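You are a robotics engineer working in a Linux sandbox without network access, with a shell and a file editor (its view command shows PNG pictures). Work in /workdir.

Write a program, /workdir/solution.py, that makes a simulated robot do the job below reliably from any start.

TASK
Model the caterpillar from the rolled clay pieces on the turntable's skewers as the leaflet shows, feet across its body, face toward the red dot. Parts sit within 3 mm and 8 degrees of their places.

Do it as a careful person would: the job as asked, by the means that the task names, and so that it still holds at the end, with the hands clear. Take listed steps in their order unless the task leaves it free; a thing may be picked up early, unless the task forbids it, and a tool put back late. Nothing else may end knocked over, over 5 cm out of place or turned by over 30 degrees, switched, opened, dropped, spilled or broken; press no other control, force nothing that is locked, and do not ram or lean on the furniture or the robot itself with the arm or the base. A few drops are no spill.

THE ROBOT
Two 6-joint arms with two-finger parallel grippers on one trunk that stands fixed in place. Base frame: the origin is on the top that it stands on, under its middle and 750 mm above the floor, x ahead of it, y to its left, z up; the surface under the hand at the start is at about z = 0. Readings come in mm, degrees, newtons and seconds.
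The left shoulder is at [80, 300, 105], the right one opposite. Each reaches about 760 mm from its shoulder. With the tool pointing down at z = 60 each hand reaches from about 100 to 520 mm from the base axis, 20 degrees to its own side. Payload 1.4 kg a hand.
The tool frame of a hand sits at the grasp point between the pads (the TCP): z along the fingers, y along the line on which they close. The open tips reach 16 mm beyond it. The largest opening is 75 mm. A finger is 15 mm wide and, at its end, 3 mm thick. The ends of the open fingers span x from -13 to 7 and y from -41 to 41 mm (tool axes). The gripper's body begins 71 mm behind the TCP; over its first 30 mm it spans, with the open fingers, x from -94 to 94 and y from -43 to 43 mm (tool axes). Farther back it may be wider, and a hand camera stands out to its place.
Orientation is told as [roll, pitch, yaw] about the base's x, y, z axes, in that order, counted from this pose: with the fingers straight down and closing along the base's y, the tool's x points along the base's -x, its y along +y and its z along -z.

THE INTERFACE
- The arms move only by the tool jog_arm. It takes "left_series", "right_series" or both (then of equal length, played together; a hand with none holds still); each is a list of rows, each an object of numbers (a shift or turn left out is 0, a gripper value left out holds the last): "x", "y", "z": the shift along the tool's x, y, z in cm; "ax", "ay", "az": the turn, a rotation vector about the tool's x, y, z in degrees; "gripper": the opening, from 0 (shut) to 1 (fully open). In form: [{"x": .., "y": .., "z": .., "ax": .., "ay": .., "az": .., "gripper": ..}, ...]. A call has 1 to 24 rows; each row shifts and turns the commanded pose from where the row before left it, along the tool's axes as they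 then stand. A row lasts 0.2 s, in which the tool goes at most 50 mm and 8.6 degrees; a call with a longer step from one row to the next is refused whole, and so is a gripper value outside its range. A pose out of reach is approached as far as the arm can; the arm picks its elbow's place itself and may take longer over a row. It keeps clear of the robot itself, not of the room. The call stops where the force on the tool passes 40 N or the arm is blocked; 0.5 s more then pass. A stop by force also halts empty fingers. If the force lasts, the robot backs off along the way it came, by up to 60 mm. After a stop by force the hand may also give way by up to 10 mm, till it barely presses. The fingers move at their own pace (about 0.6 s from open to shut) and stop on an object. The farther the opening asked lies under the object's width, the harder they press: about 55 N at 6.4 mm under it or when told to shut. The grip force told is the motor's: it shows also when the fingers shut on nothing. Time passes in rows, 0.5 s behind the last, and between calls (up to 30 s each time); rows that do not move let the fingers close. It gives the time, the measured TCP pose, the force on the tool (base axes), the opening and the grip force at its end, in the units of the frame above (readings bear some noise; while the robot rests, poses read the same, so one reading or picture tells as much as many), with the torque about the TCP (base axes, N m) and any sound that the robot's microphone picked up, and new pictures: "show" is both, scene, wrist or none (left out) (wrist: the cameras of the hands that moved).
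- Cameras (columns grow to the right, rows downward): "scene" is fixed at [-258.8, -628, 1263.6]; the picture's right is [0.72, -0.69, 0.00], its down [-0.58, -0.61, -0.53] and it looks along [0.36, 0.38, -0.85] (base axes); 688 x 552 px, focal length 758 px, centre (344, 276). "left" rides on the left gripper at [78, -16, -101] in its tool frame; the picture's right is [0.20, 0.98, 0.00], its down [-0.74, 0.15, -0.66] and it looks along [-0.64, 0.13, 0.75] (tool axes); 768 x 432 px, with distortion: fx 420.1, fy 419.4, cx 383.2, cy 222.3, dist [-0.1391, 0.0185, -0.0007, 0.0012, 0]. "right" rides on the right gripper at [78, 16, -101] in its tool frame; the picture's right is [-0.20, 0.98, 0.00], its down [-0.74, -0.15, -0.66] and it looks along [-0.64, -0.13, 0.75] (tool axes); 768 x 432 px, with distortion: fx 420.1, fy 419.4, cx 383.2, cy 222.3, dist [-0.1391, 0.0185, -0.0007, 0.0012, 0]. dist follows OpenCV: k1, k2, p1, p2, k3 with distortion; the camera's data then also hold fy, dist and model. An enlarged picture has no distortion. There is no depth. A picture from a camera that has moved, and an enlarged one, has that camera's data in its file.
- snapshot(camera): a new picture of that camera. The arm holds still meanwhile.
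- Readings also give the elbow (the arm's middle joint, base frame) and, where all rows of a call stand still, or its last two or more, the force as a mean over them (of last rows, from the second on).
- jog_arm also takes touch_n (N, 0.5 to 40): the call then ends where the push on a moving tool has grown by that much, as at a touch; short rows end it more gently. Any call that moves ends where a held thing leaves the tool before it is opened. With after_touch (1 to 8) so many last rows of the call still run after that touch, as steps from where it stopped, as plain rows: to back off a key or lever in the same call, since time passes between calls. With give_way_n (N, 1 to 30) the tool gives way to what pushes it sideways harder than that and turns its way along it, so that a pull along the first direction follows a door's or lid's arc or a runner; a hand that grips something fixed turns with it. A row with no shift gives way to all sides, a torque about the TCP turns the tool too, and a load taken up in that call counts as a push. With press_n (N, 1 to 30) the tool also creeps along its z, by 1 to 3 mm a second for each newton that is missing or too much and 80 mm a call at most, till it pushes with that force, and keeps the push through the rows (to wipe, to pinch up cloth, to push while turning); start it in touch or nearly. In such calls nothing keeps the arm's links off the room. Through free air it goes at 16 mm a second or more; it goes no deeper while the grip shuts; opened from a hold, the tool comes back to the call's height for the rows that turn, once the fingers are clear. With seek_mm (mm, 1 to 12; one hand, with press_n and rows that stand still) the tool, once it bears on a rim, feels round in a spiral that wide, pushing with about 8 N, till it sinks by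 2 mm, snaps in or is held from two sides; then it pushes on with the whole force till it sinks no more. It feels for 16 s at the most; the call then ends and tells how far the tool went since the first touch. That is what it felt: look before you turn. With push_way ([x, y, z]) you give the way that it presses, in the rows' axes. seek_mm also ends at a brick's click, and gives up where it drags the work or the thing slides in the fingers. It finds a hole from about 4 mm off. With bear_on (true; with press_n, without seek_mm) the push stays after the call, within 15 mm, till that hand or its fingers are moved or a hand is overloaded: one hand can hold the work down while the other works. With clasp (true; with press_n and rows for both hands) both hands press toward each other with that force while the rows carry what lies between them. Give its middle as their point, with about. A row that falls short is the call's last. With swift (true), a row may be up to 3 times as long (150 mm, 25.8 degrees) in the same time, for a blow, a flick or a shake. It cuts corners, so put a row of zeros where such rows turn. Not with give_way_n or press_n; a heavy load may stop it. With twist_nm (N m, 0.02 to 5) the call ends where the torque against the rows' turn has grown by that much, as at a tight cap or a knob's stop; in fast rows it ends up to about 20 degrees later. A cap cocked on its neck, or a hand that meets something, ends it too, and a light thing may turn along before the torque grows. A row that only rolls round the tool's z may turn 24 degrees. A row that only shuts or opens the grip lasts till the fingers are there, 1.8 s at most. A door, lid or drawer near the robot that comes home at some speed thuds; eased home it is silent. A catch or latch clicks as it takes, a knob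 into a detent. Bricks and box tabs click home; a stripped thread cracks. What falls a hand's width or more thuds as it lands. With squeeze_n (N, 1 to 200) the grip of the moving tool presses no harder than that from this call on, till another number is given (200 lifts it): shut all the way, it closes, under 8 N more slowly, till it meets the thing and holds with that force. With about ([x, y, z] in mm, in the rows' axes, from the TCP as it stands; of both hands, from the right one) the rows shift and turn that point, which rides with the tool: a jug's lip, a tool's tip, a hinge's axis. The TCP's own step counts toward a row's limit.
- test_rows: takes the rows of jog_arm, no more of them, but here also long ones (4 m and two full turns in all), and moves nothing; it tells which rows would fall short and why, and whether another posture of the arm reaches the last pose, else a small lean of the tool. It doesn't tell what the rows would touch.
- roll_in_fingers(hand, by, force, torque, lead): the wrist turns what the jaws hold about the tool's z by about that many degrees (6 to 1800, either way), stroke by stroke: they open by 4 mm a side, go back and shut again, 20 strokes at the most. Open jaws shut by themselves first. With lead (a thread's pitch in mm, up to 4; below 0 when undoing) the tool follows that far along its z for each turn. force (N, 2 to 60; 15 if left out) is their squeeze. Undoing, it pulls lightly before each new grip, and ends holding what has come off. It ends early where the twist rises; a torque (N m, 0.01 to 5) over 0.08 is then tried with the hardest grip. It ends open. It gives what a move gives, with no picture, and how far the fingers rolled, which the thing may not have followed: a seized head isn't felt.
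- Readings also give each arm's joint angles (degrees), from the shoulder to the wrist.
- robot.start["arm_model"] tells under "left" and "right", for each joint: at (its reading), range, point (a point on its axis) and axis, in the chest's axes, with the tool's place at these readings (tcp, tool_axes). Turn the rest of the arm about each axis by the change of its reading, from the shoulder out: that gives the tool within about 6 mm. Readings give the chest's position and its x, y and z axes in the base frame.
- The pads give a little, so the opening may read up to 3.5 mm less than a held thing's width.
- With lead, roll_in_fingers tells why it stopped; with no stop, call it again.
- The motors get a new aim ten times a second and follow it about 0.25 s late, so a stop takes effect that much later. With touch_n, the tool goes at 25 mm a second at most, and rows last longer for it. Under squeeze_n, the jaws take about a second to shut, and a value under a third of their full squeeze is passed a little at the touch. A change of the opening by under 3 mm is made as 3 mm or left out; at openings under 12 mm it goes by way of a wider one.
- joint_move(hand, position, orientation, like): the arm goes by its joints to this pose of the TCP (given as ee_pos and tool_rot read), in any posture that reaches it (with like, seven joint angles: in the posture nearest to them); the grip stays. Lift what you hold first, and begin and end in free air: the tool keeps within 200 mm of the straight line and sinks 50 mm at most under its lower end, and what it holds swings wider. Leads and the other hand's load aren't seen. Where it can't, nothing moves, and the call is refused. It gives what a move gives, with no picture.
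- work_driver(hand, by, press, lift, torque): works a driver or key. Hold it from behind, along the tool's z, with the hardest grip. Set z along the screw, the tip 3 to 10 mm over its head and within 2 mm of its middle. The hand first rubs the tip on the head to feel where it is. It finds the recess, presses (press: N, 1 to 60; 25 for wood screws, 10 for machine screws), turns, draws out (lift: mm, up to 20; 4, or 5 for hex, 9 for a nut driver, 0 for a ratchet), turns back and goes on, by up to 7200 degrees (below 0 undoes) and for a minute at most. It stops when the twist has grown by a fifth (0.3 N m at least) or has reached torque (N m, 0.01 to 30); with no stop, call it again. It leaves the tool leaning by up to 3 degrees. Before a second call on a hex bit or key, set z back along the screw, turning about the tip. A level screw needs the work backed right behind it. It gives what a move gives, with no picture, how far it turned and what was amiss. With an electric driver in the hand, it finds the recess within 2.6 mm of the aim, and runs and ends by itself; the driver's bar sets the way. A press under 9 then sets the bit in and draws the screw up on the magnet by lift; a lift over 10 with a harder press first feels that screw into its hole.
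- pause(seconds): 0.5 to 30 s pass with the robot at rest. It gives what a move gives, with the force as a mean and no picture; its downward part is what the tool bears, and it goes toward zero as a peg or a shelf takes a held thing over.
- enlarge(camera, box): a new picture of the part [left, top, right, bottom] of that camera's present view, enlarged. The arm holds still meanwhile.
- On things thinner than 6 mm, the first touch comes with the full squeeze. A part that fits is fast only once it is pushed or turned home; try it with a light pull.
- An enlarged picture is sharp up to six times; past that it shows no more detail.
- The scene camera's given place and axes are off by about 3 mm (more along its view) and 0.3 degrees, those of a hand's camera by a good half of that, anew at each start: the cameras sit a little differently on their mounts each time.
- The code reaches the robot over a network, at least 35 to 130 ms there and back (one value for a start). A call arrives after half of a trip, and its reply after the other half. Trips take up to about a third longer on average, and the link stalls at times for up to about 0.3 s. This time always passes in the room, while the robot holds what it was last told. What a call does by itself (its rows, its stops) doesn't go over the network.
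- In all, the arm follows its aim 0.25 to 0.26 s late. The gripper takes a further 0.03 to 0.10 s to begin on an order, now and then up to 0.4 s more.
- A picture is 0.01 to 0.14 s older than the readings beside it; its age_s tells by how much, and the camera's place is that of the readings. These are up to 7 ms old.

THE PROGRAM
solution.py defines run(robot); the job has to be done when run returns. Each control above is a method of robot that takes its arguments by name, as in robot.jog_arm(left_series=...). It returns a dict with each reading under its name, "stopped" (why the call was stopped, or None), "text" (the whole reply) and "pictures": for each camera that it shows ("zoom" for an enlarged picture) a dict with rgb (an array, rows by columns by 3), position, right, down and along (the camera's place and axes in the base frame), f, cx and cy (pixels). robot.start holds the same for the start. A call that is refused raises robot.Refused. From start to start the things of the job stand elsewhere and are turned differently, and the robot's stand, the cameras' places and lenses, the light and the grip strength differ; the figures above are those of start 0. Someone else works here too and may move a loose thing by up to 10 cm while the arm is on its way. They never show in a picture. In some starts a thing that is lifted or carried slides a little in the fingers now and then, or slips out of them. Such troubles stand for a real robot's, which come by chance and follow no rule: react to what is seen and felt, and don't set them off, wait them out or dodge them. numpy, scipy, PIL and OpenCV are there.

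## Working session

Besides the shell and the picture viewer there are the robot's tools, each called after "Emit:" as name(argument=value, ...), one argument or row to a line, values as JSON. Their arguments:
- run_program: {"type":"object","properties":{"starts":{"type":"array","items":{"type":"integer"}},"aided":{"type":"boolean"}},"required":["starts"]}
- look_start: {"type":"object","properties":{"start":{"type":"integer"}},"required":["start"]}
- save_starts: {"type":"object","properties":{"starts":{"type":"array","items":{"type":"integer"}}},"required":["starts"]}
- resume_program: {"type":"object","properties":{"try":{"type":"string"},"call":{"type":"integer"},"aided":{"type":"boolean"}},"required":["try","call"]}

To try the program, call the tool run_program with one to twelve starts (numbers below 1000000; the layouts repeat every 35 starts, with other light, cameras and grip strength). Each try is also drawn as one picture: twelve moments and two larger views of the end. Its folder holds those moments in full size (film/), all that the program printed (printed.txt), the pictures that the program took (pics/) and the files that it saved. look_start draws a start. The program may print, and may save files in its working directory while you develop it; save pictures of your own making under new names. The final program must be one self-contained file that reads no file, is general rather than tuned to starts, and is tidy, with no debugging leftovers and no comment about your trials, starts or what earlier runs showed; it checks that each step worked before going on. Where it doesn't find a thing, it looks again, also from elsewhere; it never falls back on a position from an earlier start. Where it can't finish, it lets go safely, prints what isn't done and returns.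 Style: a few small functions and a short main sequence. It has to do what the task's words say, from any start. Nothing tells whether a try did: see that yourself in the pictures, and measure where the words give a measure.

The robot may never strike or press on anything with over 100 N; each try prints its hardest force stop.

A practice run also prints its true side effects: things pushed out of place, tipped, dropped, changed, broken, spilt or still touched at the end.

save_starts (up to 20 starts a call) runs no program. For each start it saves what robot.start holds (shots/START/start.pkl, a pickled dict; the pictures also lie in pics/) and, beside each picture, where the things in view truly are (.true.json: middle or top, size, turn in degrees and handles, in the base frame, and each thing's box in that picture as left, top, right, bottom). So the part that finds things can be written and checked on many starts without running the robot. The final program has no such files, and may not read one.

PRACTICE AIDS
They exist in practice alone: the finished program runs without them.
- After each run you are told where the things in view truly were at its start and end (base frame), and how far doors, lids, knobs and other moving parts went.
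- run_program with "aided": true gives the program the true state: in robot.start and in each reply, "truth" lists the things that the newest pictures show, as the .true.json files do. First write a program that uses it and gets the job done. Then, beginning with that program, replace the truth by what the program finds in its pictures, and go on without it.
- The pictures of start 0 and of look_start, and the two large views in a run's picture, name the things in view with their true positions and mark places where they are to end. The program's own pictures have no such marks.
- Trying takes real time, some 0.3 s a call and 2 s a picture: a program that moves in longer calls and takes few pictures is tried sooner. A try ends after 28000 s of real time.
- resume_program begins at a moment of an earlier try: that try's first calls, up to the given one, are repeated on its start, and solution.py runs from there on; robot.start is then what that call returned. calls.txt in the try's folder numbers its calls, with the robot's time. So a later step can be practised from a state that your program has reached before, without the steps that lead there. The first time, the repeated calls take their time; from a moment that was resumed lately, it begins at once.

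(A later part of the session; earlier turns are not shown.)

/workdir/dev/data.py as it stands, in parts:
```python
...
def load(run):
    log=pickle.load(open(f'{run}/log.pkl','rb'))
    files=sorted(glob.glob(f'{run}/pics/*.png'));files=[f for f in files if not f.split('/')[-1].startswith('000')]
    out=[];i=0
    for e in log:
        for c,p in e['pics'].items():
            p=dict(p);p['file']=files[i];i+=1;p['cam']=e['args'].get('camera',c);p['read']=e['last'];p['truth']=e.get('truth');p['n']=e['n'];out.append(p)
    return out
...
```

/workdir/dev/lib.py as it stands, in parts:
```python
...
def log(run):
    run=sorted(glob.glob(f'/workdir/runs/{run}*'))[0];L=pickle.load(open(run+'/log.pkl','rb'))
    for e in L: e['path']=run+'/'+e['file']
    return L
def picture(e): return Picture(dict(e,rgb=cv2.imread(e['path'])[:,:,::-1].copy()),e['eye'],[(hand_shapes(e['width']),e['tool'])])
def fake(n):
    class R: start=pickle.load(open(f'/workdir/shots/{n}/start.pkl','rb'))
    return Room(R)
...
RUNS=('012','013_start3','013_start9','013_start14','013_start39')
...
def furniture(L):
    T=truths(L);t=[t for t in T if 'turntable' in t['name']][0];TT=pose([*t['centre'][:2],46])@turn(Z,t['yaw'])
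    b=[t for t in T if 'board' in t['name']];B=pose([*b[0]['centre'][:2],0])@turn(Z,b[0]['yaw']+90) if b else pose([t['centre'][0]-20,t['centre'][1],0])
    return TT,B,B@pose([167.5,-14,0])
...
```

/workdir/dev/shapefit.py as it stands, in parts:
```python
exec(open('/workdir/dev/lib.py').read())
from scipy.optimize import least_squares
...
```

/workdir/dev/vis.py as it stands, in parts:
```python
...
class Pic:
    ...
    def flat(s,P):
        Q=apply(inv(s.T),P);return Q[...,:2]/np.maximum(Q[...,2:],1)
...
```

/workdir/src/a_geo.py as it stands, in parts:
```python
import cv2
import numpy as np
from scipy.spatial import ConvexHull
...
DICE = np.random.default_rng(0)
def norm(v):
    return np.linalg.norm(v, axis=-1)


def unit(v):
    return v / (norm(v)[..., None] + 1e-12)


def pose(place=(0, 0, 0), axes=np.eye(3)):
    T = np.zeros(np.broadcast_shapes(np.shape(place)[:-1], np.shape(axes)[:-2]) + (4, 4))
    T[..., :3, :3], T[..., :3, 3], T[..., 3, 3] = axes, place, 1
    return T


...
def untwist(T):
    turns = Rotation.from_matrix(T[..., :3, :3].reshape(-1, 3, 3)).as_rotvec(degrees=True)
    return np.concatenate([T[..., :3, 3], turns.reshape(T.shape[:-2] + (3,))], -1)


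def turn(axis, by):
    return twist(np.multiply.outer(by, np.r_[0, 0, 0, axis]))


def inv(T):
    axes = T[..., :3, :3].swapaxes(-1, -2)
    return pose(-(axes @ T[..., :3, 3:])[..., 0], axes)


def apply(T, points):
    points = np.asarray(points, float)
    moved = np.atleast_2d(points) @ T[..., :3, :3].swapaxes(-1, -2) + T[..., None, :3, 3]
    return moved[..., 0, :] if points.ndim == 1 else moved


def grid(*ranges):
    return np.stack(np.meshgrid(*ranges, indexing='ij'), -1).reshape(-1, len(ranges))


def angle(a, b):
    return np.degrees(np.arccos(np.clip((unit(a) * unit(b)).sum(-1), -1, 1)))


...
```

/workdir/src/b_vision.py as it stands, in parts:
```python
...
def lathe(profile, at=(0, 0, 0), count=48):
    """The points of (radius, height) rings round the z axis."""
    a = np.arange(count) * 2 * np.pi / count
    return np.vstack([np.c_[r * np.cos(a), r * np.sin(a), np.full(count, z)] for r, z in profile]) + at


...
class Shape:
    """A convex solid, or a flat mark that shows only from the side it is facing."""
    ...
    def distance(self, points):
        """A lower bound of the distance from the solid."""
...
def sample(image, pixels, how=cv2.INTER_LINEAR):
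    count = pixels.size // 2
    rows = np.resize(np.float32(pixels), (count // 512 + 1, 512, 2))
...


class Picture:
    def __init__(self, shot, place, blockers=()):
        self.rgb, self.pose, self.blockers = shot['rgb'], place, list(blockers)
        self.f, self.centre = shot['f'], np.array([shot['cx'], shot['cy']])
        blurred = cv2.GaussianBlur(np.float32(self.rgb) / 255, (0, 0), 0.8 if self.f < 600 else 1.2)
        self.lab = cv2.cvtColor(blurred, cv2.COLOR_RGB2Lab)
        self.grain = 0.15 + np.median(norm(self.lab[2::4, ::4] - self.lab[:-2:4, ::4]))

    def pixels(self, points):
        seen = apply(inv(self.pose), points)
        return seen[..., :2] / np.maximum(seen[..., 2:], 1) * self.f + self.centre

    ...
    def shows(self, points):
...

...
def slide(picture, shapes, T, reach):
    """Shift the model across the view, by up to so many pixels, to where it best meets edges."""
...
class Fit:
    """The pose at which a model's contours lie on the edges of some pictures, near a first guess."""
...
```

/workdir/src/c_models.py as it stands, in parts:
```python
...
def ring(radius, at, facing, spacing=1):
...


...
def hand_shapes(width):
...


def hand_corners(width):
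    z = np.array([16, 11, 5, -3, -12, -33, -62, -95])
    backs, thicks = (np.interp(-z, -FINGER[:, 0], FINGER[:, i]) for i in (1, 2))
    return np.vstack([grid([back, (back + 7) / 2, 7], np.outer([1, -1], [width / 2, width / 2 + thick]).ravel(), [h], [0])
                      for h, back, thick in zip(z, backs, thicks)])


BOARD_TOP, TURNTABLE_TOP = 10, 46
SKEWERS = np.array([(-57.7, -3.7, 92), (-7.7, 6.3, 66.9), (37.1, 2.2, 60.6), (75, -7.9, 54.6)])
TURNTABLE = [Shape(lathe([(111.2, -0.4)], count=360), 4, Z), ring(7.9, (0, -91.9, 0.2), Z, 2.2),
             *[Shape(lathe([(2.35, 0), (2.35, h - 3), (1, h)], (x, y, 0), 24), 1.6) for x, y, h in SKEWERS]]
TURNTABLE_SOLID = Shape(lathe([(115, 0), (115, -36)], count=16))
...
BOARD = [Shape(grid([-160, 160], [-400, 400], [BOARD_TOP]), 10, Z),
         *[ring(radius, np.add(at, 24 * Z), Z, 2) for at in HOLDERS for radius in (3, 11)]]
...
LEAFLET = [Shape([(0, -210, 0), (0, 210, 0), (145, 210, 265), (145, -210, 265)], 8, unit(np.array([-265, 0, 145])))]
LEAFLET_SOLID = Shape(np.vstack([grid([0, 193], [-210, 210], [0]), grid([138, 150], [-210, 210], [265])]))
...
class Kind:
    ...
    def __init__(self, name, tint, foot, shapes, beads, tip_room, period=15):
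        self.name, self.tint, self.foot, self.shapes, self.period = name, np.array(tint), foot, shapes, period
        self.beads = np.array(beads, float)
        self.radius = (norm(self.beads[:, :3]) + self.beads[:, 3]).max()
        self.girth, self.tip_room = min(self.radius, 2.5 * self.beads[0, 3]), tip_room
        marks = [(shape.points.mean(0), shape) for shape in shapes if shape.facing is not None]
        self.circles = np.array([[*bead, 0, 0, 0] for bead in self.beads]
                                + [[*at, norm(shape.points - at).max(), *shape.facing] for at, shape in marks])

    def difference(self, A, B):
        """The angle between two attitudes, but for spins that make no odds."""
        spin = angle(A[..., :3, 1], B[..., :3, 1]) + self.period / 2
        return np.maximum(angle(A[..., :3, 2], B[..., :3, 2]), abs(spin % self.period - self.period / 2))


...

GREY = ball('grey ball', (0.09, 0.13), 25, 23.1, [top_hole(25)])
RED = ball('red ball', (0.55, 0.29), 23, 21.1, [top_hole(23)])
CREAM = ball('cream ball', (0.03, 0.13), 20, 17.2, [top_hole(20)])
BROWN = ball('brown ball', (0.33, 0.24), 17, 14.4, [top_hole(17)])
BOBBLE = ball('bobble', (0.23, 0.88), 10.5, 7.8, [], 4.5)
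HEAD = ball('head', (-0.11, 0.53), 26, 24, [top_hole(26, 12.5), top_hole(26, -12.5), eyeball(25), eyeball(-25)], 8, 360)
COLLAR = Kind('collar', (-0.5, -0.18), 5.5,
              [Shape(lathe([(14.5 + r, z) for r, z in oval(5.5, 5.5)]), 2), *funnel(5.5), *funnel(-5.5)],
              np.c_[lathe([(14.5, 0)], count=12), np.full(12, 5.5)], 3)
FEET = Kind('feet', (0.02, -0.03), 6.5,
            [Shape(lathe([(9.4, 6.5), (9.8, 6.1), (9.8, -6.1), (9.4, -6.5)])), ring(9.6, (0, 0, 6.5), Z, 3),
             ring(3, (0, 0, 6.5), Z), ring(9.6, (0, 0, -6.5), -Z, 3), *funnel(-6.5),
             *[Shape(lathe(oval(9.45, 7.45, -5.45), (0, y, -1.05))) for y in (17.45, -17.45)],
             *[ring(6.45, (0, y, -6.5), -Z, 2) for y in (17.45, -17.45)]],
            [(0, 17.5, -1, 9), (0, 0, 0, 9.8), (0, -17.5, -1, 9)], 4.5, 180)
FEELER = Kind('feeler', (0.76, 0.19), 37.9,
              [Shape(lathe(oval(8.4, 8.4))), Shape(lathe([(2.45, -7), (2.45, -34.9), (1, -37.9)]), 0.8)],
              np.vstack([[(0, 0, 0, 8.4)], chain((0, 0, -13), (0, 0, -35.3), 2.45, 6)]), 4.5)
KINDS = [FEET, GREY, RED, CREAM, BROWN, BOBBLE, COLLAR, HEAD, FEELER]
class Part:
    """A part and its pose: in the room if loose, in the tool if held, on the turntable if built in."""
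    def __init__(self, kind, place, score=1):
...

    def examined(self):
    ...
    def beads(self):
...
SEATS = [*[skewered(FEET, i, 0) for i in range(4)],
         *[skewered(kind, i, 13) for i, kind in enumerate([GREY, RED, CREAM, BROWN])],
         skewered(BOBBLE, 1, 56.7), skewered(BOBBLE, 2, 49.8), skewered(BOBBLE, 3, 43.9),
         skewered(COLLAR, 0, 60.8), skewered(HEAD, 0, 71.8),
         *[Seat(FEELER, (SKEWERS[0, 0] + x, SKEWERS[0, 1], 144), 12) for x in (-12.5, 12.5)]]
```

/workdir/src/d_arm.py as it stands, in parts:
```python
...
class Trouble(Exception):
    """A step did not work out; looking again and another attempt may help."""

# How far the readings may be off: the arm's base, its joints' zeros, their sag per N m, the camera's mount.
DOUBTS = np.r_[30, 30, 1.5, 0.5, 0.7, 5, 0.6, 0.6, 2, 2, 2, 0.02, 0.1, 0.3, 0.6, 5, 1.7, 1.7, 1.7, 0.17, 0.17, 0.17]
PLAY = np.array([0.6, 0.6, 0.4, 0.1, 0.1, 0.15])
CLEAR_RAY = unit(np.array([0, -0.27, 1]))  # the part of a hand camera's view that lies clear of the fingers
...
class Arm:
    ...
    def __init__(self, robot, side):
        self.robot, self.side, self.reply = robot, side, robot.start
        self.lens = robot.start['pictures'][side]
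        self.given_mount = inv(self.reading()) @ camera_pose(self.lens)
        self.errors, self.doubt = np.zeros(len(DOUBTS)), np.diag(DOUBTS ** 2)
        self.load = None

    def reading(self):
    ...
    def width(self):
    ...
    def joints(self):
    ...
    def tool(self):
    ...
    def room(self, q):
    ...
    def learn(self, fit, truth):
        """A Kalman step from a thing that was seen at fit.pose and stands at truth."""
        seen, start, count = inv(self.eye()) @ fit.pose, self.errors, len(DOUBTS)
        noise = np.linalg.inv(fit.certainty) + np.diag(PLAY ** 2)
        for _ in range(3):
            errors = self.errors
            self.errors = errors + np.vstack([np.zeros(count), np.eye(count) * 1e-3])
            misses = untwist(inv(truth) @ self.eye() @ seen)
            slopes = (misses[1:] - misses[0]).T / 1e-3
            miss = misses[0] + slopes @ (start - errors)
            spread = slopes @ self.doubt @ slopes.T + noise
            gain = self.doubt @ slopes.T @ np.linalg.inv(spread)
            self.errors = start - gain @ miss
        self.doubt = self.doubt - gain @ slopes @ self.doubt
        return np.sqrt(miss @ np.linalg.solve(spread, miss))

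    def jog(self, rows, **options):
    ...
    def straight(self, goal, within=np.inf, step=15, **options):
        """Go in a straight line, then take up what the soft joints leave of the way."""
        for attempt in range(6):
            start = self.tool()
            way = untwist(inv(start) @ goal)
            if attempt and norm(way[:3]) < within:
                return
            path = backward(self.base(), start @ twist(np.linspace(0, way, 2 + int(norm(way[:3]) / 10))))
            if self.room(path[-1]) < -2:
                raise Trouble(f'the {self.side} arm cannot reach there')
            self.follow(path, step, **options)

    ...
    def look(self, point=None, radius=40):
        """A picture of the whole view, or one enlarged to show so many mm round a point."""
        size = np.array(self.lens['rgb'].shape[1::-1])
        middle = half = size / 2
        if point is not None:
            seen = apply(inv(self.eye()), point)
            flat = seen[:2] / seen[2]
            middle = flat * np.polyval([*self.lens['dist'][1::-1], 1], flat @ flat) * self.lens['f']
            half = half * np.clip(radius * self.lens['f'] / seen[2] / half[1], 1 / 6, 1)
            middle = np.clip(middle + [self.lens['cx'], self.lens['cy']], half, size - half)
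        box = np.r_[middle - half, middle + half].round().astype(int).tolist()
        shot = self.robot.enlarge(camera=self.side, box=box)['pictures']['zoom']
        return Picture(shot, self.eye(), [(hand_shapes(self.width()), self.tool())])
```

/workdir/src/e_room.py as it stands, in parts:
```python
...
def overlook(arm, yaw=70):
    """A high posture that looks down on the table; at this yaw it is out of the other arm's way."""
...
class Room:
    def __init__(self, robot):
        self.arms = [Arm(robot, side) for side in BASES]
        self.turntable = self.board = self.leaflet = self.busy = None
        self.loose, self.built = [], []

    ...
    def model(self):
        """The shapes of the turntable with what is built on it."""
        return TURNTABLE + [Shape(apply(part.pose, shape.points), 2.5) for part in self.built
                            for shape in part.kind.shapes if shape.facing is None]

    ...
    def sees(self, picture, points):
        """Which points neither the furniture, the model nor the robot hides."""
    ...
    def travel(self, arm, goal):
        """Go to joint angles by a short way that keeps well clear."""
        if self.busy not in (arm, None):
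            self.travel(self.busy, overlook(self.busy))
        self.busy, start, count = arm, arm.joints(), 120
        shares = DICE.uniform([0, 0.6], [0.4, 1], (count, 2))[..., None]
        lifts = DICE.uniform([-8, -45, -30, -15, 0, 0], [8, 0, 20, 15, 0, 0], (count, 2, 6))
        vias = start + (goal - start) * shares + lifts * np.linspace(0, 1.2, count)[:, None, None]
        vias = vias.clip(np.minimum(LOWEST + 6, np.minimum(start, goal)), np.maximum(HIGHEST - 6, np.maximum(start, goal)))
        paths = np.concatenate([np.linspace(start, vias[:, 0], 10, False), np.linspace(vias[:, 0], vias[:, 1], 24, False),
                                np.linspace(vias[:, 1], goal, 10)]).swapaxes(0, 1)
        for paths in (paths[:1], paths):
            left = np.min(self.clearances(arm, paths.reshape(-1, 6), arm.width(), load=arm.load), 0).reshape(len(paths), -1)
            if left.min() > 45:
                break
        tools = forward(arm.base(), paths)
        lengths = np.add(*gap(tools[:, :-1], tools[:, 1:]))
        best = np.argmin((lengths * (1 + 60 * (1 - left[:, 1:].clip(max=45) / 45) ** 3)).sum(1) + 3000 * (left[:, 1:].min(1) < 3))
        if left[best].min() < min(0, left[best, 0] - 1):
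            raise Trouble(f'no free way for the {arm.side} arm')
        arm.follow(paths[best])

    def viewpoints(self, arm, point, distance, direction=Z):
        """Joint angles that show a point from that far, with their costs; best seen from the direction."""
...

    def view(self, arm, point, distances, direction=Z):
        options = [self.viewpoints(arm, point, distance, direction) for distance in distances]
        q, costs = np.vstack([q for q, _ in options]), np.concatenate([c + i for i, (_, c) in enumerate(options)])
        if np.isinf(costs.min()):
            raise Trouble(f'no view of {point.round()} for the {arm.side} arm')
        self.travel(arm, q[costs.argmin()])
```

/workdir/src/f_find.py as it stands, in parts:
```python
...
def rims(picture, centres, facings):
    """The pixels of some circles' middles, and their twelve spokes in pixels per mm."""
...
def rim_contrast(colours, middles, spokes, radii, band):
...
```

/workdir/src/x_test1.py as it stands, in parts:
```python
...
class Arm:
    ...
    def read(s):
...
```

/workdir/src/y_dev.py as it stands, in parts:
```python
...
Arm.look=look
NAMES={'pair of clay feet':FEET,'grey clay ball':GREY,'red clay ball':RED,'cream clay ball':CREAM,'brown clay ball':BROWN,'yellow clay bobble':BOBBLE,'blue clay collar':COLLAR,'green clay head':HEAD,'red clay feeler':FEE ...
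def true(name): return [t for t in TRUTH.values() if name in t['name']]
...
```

```bash
cd /workdir; python3 - <<'E'
import re
def sub(f,a,b,n=1):
    s=open(f).read();assert a in s,(f,a);open(f,'w').write(s.replace(a,b) if n==0 else s.replace(a,b,n))
# pictures: tints with the camera's cast taken out
sub('src/b_vision.py','''    def __init__(self, shot, place, blockers=()):
''','''    def __init__(self, shot, place, blockers=(), cast=0):
''')
sub('src/b_vision.py','''        self.grain = 0.15 + np.median(norm(self.lab[2::4, ::4] - self.lab[:-2:4, ::4]))
''','''        self.grain = 0.15 + np.median(norm(self.lab[2::4, ::4] - self.lab[:-2:4, ::4]))
        ratios = -np.diff(np.log(cv2.GaussianBlur(np.float32(self.rgb), (0, 0), 1.5) + 3))
        self.tints = np.float32(np.dstack([ratios, self.lab[..., 0] / 200]) - cast)  # log R/G, log G/B, lightness
''')
for a,b in [("(0.09, 0.13)","(0.09, 0.13, 0.37)"),("(0.55, 0.29)","(0.57, 0.3, 0.28)"),("(0.03, 0.13)","(0.05, 0.15, 0.45)"),("(0.33, 0.24)","(0.34, 0.24, 0.22)"),("(0.23, 0.88)","(0.23, 0.87, 0.38)"),("(-0.11, 0.53)","(-0.13, 0.51, 0.36)"),("(-0.5, -0.18)","(-0.49, -0.17, 0.31)"),("(0.02, -0.03)","(0.02, -0.02, 0.2)"),("(0.76, 0.19)","(0.75, 0.19, 0.27)")]:
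    sub('src/c_models.py',a,b)
sub('src/c_models.py','''        self.girth, self.tip_room = min(self.radius, 2.5 * self.beads[0, 3]), tip_room
        marks = [(shape.points.mean(0), shape) for shape in shapes if shape.facing is not None]
''','''        self.girth, self.tip_room = min(self.radius, 2.5 * self.beads[0, 3]), tip_room
        self.solids = [shape for shape in shapes if shape.facing is None]
        self.skin = np.vstack([shape.points[::3] for shape in self.solids])
        marks = [(shape.points.mean(0), shape) for shape in shapes if shape.facing is not None]
''')
sub('src/c_models.py','''    def difference(self, A, B):''','''    def height(self, poses):
        """How far the part reaches below its origin."""
        return -(poses[..., 2, :3] @ self.skin.T).min(-1)

    def difference(self, A, B):''')
sub('src/c_models.py','[], 4.5)','[], 3.5)')
sub('src/c_models.py','np.full(12, 5.5)], 3)','np.full(12, 5.5)], 2.5)')
sub('src/c_models.py','-1, 9)], 4.5, 180)','-1, 9)], 3.5, 180)')
sub('src/c_models.py','2.45, 6)]), 4.5)','2.45, 6)]), 4.5)')
sub('src/c_models.py','''    return np.vstack([grid([back, (back + 7) / 2, 7], np.outer([1, -1], [width / 2, width / 2 + thick]).ravel(), [h], [0])
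                      for h, back, thick in zip(z, backs, thicks)])''','''    return np.vstack([grid([back, (back + 7) / 2, 7], np.outer([1, -1], [width / 2, width / 2 + thick]).ravel(), [h],
                           [(16 - h) / 20]) for h, back, thick in zip(z, backs, thicks)])''')
sub('src/c_models.py','''BOARD_TOP, TURNTABLE_TOP = 10, 46
''','''BOARD_TOP, TURNTABLE_TOP = 10, 46
WOOD, PAPER = np.array([0.24, 0.39, 0.29]), np.array([0.03, 0.08, 0.4])
''')
sub('src/d_arm.py','''        self.load = None
''','''        self.load, self.cast = None, 0
''')
sub('src/d_arm.py','''        """A Kalman step from a thing that was seen at fit.pose and stands at truth."""''','''        """A Kalman step from a thing that was seen at fit.pose and stands at truth; False if that cannot be."""''')
sub('src/d_arm.py','''        self.doubt = self.doubt - gain @ slopes @ self.doubt
        return np.sqrt(miss @ np.linalg.solve(spread, miss))
''','''        if miss @ np.linalg.solve(spread, miss) > 8 ** 2:
            self.errors = start
            return False
        self.doubt = self.doubt - gain @ slopes @ self.doubt
        return True
''')
sub('src/d_arm.py','''[(hand_shapes(self.width()), self.tool())])''','''[(hand_shapes(self.width()), self.tool())], self.cast)''')
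sub('dev/lib.py',"[(hand_shapes(e['width']),e['tool'])])","[(hand_shapes(e['width']),e['tool'])],e.get('cast',0))")
E
cat > /tmp/cast.py <<'E'
exec(open('/workdir/dev/lib.py').read())
for r in RUNS:
    L=pickle.load(open(f'/tmp/L_{r}.pkl','rb'));TT,B,LF=furniture(L)
    for s in ('left','right'):
        w=[]
        for e in L:
            if e['tag'] in('cal',) and e['side']==s:
                e['cast']=0;pic=picture(e);pic.blockers.append(([TURNTABLE_SOLID],TT));P=apply(TT,lathe([(140,-36),(170,-36)]));P=P[pic.shows(P)];w.append(np.median(sample(pic.tints,pic.pixels(P)),0))
        c=np.median(w,0)-WOOD
        if r=='013_start3' and s=='left': c=np.array(w)[np.argmax(np.array(w)[:,0])]-WOOD
        for e in L:
            if e['side']==s: e['cast']=c
    pickle.dump(L,open(f'/tmp/L_{r}.pkl','wb'))
    v=[]
    for e in L:
        if e['tag']=='survey':
            pic=picture(e);P=apply(LF,np.array([[145*a,y,265*a] for a in np.linspace(.1,.9,9) for y in range(-150,150,20)]));P=P[pic.shows(P)]
            if len(P)>30: v.append(np.median(sample(pic.tints,pic.pixels(P)),0))
    print(r,np.array(v))
E
python3 /tmp/cast.py
```

```text
Traceback (most recent call last):
  File "/tmp/cast.py", line 9, in <module>
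    c=np.median(w,0)-WOOD
      ~~~~~~~~~~~~~~^~~~~
ValueError: operands could not be broadcast together with shapes (3,) (2,) 
```

```bash
cd /workdir; cat > src/g_survey.py <<'E'


# ---------------------------------------------------------------- surveying the table

def whiteness(picture):
    return cv2.GaussianBlur(np.float32(picture.rgb.min(-1)) / 255, (0, 0), 2)


def woodiness(picture):
    return np.float32(np.exp(-(norm(picture.tints - WOOD) / 0.25) ** 2))


def locate(pictures, face, shade, middle, spread):
    """The level pose (x, y, z, yaw), within a spread round a middle, where a flat face most stands out by its shade."""
    corners = face.points[cv2.convexHull(np.float32(face.points[:, :2]), returnPoints=False)[:, 0]]
    rim = np.linspace(corners, np.roll(corners, 1, 0), 8, False).swapaxes(0, 1).reshape(-1, 3)
    rim, centre = rim[::len(rim) // 32], corners.mean(0)
    pairs = np.vstack([centre + (rim - centre) * (1 + side * band) for side in (-1, 1) for band in (0.03, 0.1, 0.25)])
    shades = []
    for picture in pictures:
        height, width = picture.rgb.shape[:2]
        rays = picture.rays(grid(np.arange(0, height, 4), np.arange(0, width, 4))[:, ::-1])
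        shown = np.uint8(picture.shows(picture.pose[:3, 3] + 250 * rays)).reshape(-1, (width + 3) // 4)
        shades.append(np.where(cv2.resize(cv2.erode(shown, None), (width, height)), shade(picture), np.nan))
    bounds = np.subtract(middle, spread), np.add(middle, spread)
    tried = DICE.uniform(*bounds, (2500, 4))
    for step in (30, 15, 8, 4, 2, 0):
        poses = pose(tried[:, :3]) @ turn(Z, tried[:, 3])
        seen = [sample(image, picture.pixels(apply(poses, pairs))) for picture, image in zip(pictures, shades)]
        order = np.argsort(-np.nansum(np.subtract(*np.split(np.array(seen), 2, -1)), (0, 2)))
        tried = DICE.normal(np.repeat(tried[order[:10]], 30, 0), step * np.array([1, 1, 0, 0.25])).clip(*bounds)
    return poses[order[0]]


def spot_turntable(room, picture):
    disc = locate([picture], TURNTABLE[0], whiteness, [375, -50, TURNTABLE_TOP, 0], [225, 450, 0, 0])
    disc = Fit([picture], TURNTABLE[:1], disc, [20, 4], (20, 12, 8, 5)).pose
    turned, dot = disc @ turn(Z, np.arange(0, 360, 3)), (TURNTABLE[1].points[::8] + 2 * DOT) / 3
    redness = sample(picture.lab, picture.pixels(apply(turned, dot)))[..., 1].mean(1)
    return Fit([picture], room.model(), turned[redness.argmax()], [20, 6])


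def find_turntable(room, arm):
    for yaw in (-35, -15, -55, 5, -75, 25):
        room.travel(arm, overlook(arm, yaw))
        fit = spot_turntable(room, arm.look())
        if fit.quality > 0.65 and fit.marks == 2 and fit.hits.sum() > 150:
            return fit
    raise Trouble(f'the {arm.side} camera finds no turntable')


def level(T):
    return pose([T[0, 3], T[1, 3], TURNTABLE_TOP]) @ turn(Z, np.degrees(np.arctan2(T[1, 0], T[0, 0])))


def varied_views(room, arm, count):
    """Postures that differ widely and show the turntable, in an order that keeps the way short."""
    options = [room.viewpoints(arm, apply(room.turntable, 20 * Z), distance) for distance in (270, 340, 410)]
    postures, costs = map(np.concatenate, zip(*options))
    postures, costs = postures[costs < costs.min() + 7], costs[costs < costs.min() + 7]
    chosen = [arm.joints()]
    for _ in range(count):
        novelty = np.min([norm((postures - q) * [1, 1, 1, 1.5, 1.2, 0.6]) for q in chosen], 0)
        chosen.append(postures[np.argmax(novelty - 4 * costs)])
    del chosen[0]
    while chosen:
        yield chosen.pop(np.argmin([abs(q - arm.joints()).max() for q in chosen]))


def calibrate(room, arm):
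    """Learn from views of the turntable how the arm's readings and its camera's colours are off."""
    fit = find_turntable(room, arm)
    if room.turntable is None:
        room.turntable = level(fit.pose)
        room.leaflet = pose(room.turntable[:3, 3] * [1, 1, 0] + 140 * X)  # to be kept clear of till it is found
    arm.learn(fit, room.turntable)
    wood, tints = apply(room.turntable, lathe([(140, BOARD_TOP - TURNTABLE_TOP)])), []
    for q in varied_views(room, arm, 8):
        room.travel(arm, q)
        picture = arm.look()
        fit = max((Fit([picture], room.model(), slide(picture, TURNTABLE, room.turntable, reach), [20, 6])
                   for reach in (15, 45)), key=lambda fit: fit.score)
        if fit.quality > 0.65 and arm.learn(fit, room.turntable):
            tints.append(sample(picture.tints, picture.pixels(wood[room.sees(picture, wood)])))
    if len(tints) < 6:
        raise Trouble(f'too few good views of the turntable for the {arm.side} arm')
    arm.cast = np.median(np.vstack(tints), 0) - WOOD


def disc_scores(picture, kind, centres):
    """How much a round thing of the kind's size and tint shows at each of the centres."""
    scores, radius = np.zeros(len(centres)), 19 if kind is COLLAR else kind.beads[0, 3]
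    slack = 0.08 + norm(kind.tint[:2]) / 6
    likely = norm(sample(picture.tints, picture.pixels(centres)) - kind.tint) < 0.2 + slack
    sights = unit(picture.pose[:3, 3] - centres[likely])
    middles, spokes = rims(picture, centres[likely], unit(sights + 5 * Z) if kind is COLLAR else sights)
    edge = np.sort(rim_contrast(picture.lab, middles, spokes, radius, 1.9), 1)[:, :8].mean(1)
    off_tint = np.sort(norm(sample(picture.tints, middles + spokes * 0.65 * radius) - kind.tint), 1)[:, 8]
    scores[likely] = edge - 2 * (off_tint - slack).clip(min=0) - 0.2 * off_tint
    return scores


def spot_parts(room, picture):
    eye, xs, ys = picture.pose[:3, 3], np.arange(0, 760, 2.0), np.arange(-800, 700, 2.0)
    floor, parts = grid(xs, ys, [0.0]), []
    pixels = picture.pixels(floor)
    in_view = (norm(floor - eye) < 700) & ((pixels > 0) & (pixels < picture.rgb.shape[1::-1])).all(1)
    floor[in_view, 2] = room.floor(floor[in_view])
    for kind in KINDS:
        centres, scores = floor + min(kind.foot, kind.beads[0, 3]) * Z, np.zeros(len(floor), np.float32)
        scores[in_view] = disc_scores(picture, kind, centres[in_view]).clip(min=0)
        scores = scores.reshape(len(xs), -1)
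        if kind is FEET:
            discs, toes = cv2.dilate(scores, None), np.rint(lathe([(8.75, 0)], count=36)[:18, :2]).astype(int)
            pairs = np.max([np.minimum(np.roll(discs, toe, (0, 1)), np.roll(discs, -toe, (0, 1))) for toe in toes], 0)
            scores = 0.7 * pairs + 0.5 * np.minimum(scores, 2 * pairs)
        peaks = np.flatnonzero((scores > 0.3) & (scores == cv2.dilate(scores, np.ones((9, 9)))))
        peaks = peaks[room.sees(picture, centres[peaks] + 3 * Z)
                      & (LEAFLET_SOLID.distance(apply(inv(room.leaflet), centres[peaks])) > 0.7 * kind.beads[0, 3])
                      & (norm(np.cross(unit(centres[peaks] - eye), apply(room.turntable, DOT) - eye)) > 8)]
        parts += [Part(kind, pose(centres[i]), scores.flat[i] - norm(centres[i] - eye) / 5000) for i in peaks]
    return parts


def best_parts(room, parts):
    """The likeliest of some sightings: no two on one spot, and no doubtful ones beyond the number yet to be used."""
    held, kept = [arm.load for arm in room.arms if arm.load], []
    for part in sorted(parts, key=lambda part: -part.score):
        needed = sum(seat.kind is part.kind for seat in SEATS) > sum(p.kind is part.kind for p in kept + held + room.built)
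        if (needed or part.score > 0.52) and all(
                norm(part.pose[:2, 3] - other.pose[:2, 3]) > 0.6 * (part.kind.girth + other.kind.girth) for other in kept):
            kept.append(part)
    return kept


def notice(room, picture):
    """Bring the list of loose parts, and of places not yet seen, up to date with a picture."""
    eye, spotted = picture.pose[:3, 3], spot_parts(room, picture)

    def outdated(part):
        place = part.pose[:3, 3]
        if part.examined() and any(p.kind is part.kind and norm(p.pose[:2, 3] - place[:2]) < 8 for p in spotted):
            return False
        return (norm(eye - place) < 350 and angle(eye - place, Z) < 40
                and room.sees(picture, lathe([(part.kind.girth, 3)], place, 8)).all())

    room.loose = best_parts(room, [part for part in room.loose if not outdated(part)] + spotted)
    seen = np.all([room.sees(picture, room.unseen + way) for way in lathe([(25, 0)], count=4)], 0)
    room.unseen = room.unseen[~seen | (norm(room.unseen - eye) > 550)]


def place_furniture(room, pictures):
    """Find the board under the turntable and the leaflet behind it."""
    flat, (x, y) = [9, 9, 0.01, 0.01, 0.01, 2], room.turntable[:2, 3]
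    board = locate(pictures, BOARD[0], woodiness, [x, y, 0, 0], [110, 150, 0, 45])
    room.board = Fit(pictures, BOARD, board, flat, (12, 8, 6, 4)).pose
    pictures = [picture.behind([TURNTABLE_SOLID], room.turntable) for picture in pictures]
    leaflet = locate(pictures, LEAFLET[0], whiteness, [room.board[0, 3] + 220, y, 0, 0], [80, 150, 0, 15])
    room.leaflet = Fit(pictures, LEAFLET, leaflet, flat, (16, 12, 8, 6)).pose


def survey(room):
    """Sweep both cameras over the table and note afresh what lies where."""
    pictures = []
    for arm in sorted(room.arms, key=lambda arm: arm is not room.busy):
        for yaw in (-70, -35, 0, 35, 70):
            room.travel(arm, overlook(arm, yaw))
            picture = arm.look()
            pictures.append(picture.behind(arm.load.kind.solids, arm.tool() @ arm.load.pose) if arm.load else picture)
    place_furniture(room, pictures)
    room.loose, room.unseen = [], grid(np.arange(40, 700, 30), np.arange(-730, 560, 30), [20])
    room.unseen[:, 2] += room.floor(room.unseen).astype(int)
    for picture in pictures:
        notice(room, picture)


def search(room, kind):
    """Look closely at the places that have not been seen well, till a part of the kind shows."""
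    while not any(part.kind is kind for part in room.loose):
        if not len(room.unseen):
            raise Lost(f'no {kind.name} is to be seen')
        nearby = norm(room.unseen[:, None] - room.unseen) < 100
        best = np.argmax(nearby.sum(1) - norm(room.unseen - room.turntable[:3, 3]) / 15)
        point, room.unseen = room.unseen[best], room.unseen[norm(room.unseen - room.unseen[best]) > 50]
        with suppress(OutOfReach):
            notice(room, room.view(point, (300, 400)).look())
E
python3 - <<'E'
def sub(f,a,b,n=1):
    s=open(f).read();assert a in s,(f,a);open(f,'w').write(s.replace(a,b) if n==0 else s.replace(a,b,n))
sub('src/a_geo.py','import cv2\n','from contextlib import suppress\nfrom copy import copy\n\nimport cv2\n')
sub('src/b_vision.py','''    def pixels(self, points):''','''    def behind(self, shapes, T):
        """The same picture, with what these solids cover taken as hidden."""
        other = copy(self)
        other.blockers = self.blockers + [(shapes, T)]
        return other

    def pixels(self, points):''')
sub('src/c_models.py','WOOD, PAPER = np.array([0.24, 0.39, 0.29]), np.array([0.03, 0.08, 0.4])\n','WOOD = np.array([0.24, 0.39, 0.29])\nDOT = np.array([0, -91.9, 0.2])\n')
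sub('src/c_models.py','ring(7.9, (0, -91.9, 0.2), Z, 2.2)','ring(7.9, DOT, Z, 2.2)')
sub('src/d_arm.py','''

# How far the readings''','''

class OutOfReach(Trouble):
    """No posture was found for a step."""


class Lost(Trouble):
    """Things are not where they were: the table has to be surveyed again."""


# How far the readings''')
sub('src/d_arm.py',"raise Trouble(f'the {self.side} arm cannot reach there')","raise OutOfReach(f'the {self.side} arm cannot reach there')")
sub('src/e_room.py',"raise Trouble(f'no free way","raise OutOfReach(f'no free way")
sub('src/e_room.py',"self.loose, self.built = [], []","self.loose, self.built, self.unseen = [], [], []")
s=open('src/e_room.py').read()
s=s[:s.index('    def view(self')]+'''    def view(self, point, distances, direction=Z):
        """Bring the camera that is best placed for it to one of the distances from a point; gives its arm."""
        options = [(costs.min() + rank + 3 * (arm is not self.busy), arm, q[costs.argmin()])
                   for arm in self.arms for rank, distance in enumerate(distances)
                   for q, costs in [self.viewpoints(arm, point, distance, direction)]]
        cost, arm, q = min(options, key=lambda option: option[0])
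        if np.isinf(cost):
            raise OutOfReach(f'no view of {point.round()}')
        self.travel(arm, q)
        return arm
'''
s=s.replace('''        return TURNTABLE + [Shape(apply(part.pose, shape.points), 2.5) for part in self.built
                            for shape in part.kind.shapes if shape.facing is None]''','''        return TURNTABLE + [Shape(apply(part.pose, shape.points), 2.5) for part in self.built for shape in part.kind.solids]''')
open('src/e_room.py','w').write(s)
E
sed -i 's/^    v=\[\]/    continue/' /tmp/cast.py; python3 /tmp/cast.py; cat > /tmp/g3.py <<'E'
exec(open('/workdir/dev/lib.py').read())
NAMES={'pair of clay feet':FEET,'grey clay ball':GREY,'red clay ball':RED,'cream clay ball':CREAM,'brown clay ball':BROWN,'yellow clay bobble':BOBBLE,'blue clay collar':COLLAR,'green clay head':HEAD,'red clay feeler':FEELER}
for r in RUNS:
    L=pickle.load(open(f'/tmp/L_{r}.pkl','rb'));TT,B,LF=furniture(L);room=fake(0)
    room.turntable=TT
    S=[e for e in L if e['tag']=='survey'];T=[];pics=[picture(e) for e in S]
    place_furniture(room,pics);print(untwist(inv(B)@room.board),untwist(inv(LF)@room.leaflet))
    for e in S:
        for t in e['truth']:
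            if t['name'] in NAMES and all(norm(np.subtract(t['centre'],u['centre']))>3 for u in T): T.append(t)
    t0=time.time();P=sum((spot_parts(room,p) for p in pics),[]);K=best_parts(room,P)
    print(r,len(T),time.time()-t0)
    for t in T:
        k=NAMES[t['name']];c=np.array(t['centre'][:2]);near=[p for p in P if norm(p.pose[:2,3]-c)<22]
        print('  ',k.name[:5],'' if any(p.kind is k and p in near for p in K) else 'MISS',np.sort([p.score for p in near if p.kind is k])[::-1][:2],*max([(f'{p.score:.2f}',p.kind.name[:5]) for p in near if p.kind is not k],default=''),end=';')
    F=[p for p in P if all(norm(p.pose[:2,3]-t['centre'][:2])>30 for t in T)];print('\n   FP',*[f"{p.kind.name[:4]} {p.score:.2f} {p.pose[:2,3].astype(int)}" for p in sorted(F,key=lambda p:-p.score)[:5]])
E
python3 /tmp/g3.py
```

```text
[ 2.14  0.03 -0.   -0.   -0.   -0.98] [12.43 -4.43 -0.    0.   -0.    0.22]
012 15 5.376735210418701
   feet  [0.53 0.46];   grey   [0.47 0.44] 0.40 cream;   feet  [0.65 0.65];   red b  [0.55 0.54];   bobbl  [0.66 0.59];   feet  [0.63 0.55];   cream  [0.66 0.53] 0.23 grey ;   bobbl  [0.63 0.63];   feet  [0.49 0.46];   brown  [0.58 0.57];   bobbl  [0.65 0.61];   colla  [0.53];   head  [0.55];   feele  [0.48] 0.23 brown;   feele  [0.67 0.61];
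   FP feet 0.39 [ 516 -254] feet 0.39 [ 516 -238] feet 0.37 [ 514 -128] feet 0.37 [516 -52] feet 0.37 [ 516 -268]
[ 0.39 -0.57 -0.   -0.   -0.   -0.11] [ 8.58 20.13  0.    0.   -0.    0.05]
013_start3 15 5.278987407684326
   feet  [0.68 0.67];   grey   [0.59 0.55] 0.39 cream;   feet  [0.47 0.45];   red b  [0.54 0.53] 0.29 brown;   bobbl  [0.65 0.64];   feet  [0.46 0.39];   cream  [0.71 0.7 ];   bobbl  [0.65 0.64];   feet  [0.64 0.64];   brown  [0.54 0.52];   bobbl  [0.64 0.64];   colla  [0.67 0.66];   head MISS [];   feele  [0.66 0.66];   feele  [0.66 0.63];
   FP feet 0.41 [ 524 -350] feet 0.40 [ 524 -378] feet 0.39 [ 516 -382] feet 0.38 [ 524 -290] feet 0.37 [ 524 -334]
[-1.06  3.43 -0.   -0.   -0.   -0.16] [ 0.2  -2.15 -0.   -0.    0.    0.38]
013_start9 15 5.1951799392700195
   feet  [0.5  0.43];   grey   [0.51 0.47] 0.39 cream;   red b  [0.54 0.51] 0.23 brown;   bobbl  [0.6  0.53];   feet  [0.51 0.43];   cream  [0.61 0.56] 0.29 grey ;   bobbl  [0.61 0.61];   feet  [0.65 0.57];   brown  [0.5 0.5];   bobbl  [0.62 0.61];   colla  [0.68 0.65];   head  [0.59 0.56];   feele  [0.64 0.64];   feele  [0.65 0.63];   feet  [0.41 0.32];
   FP crea 0.26 [264 -10] crea 0.23 [262  -6] brow 0.22 [310 294] crea 0.22 [264 -30] brow 0.20 [414 344]
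[ 0.19  2.19  0.   -0.   -0.   -0.21] [-0.16 -1.27  0.   -0.   -0.   -0.05]
013_start14 15 5.315789461135864
   feet  [0.41 0.39];   grey   [0.58 0.22] 0.48 cream;   feet  [0.62 0.59];   red b  [0.6  0.58] 0.24 feele;   bobbl  [0.66];   feet  [0.4 0.4];   cream  [0.64 0.63];   bobbl  [0.72 0.68];   feet  [0.57 0.57];   bobbl  [0.57];   colla  [0.69 0.66];   head  [0.61 0.58];   feele  [0.65 0.63];   feele  [0.65 0.63];   brown  [0.56 0.56];
   FP crea 0.36 [ 392 -326] grey 0.32 [ 422 -296] feet 0.29 [518  82] crea 0.25 [ 436 -296] feet 0.24 [522  74]
[ 0.03 -1.2  -0.    0.    0.   -0.38] [  4.77 -16.97  -0.    -0.     0.    -0.35]
013_start39 15 5.206371068954468
   feet  [0.38 0.35];   grey   [0.53 0.52] 0.38 cream;   feet  [0.47 0.45];   red b  [0.58 0.56] 0.28 brown;   bobbl  [0.7 0.7] 0.23 feet;   feet  [0.68 0.64];   cream  [0.65 0.58] 0.21 grey ;   bobbl  [0.62 0.61];   feet  [0.51 0.36];   brown  [0.51 0.51];   bobbl  [0.64 0.57];   colla  [0.67 0.61];   head  [0.57 0.56];   feele  [0.71 0.7 ] 0.25 feet;   feele  [0.63 0.57];
   FP crea 0.27 [ 348 -124] crea 0.25 [ 360 -128] feet 0.25 [178 230] crea 0.24 [280 -64] crea 0.23 [ 354 -142]
```

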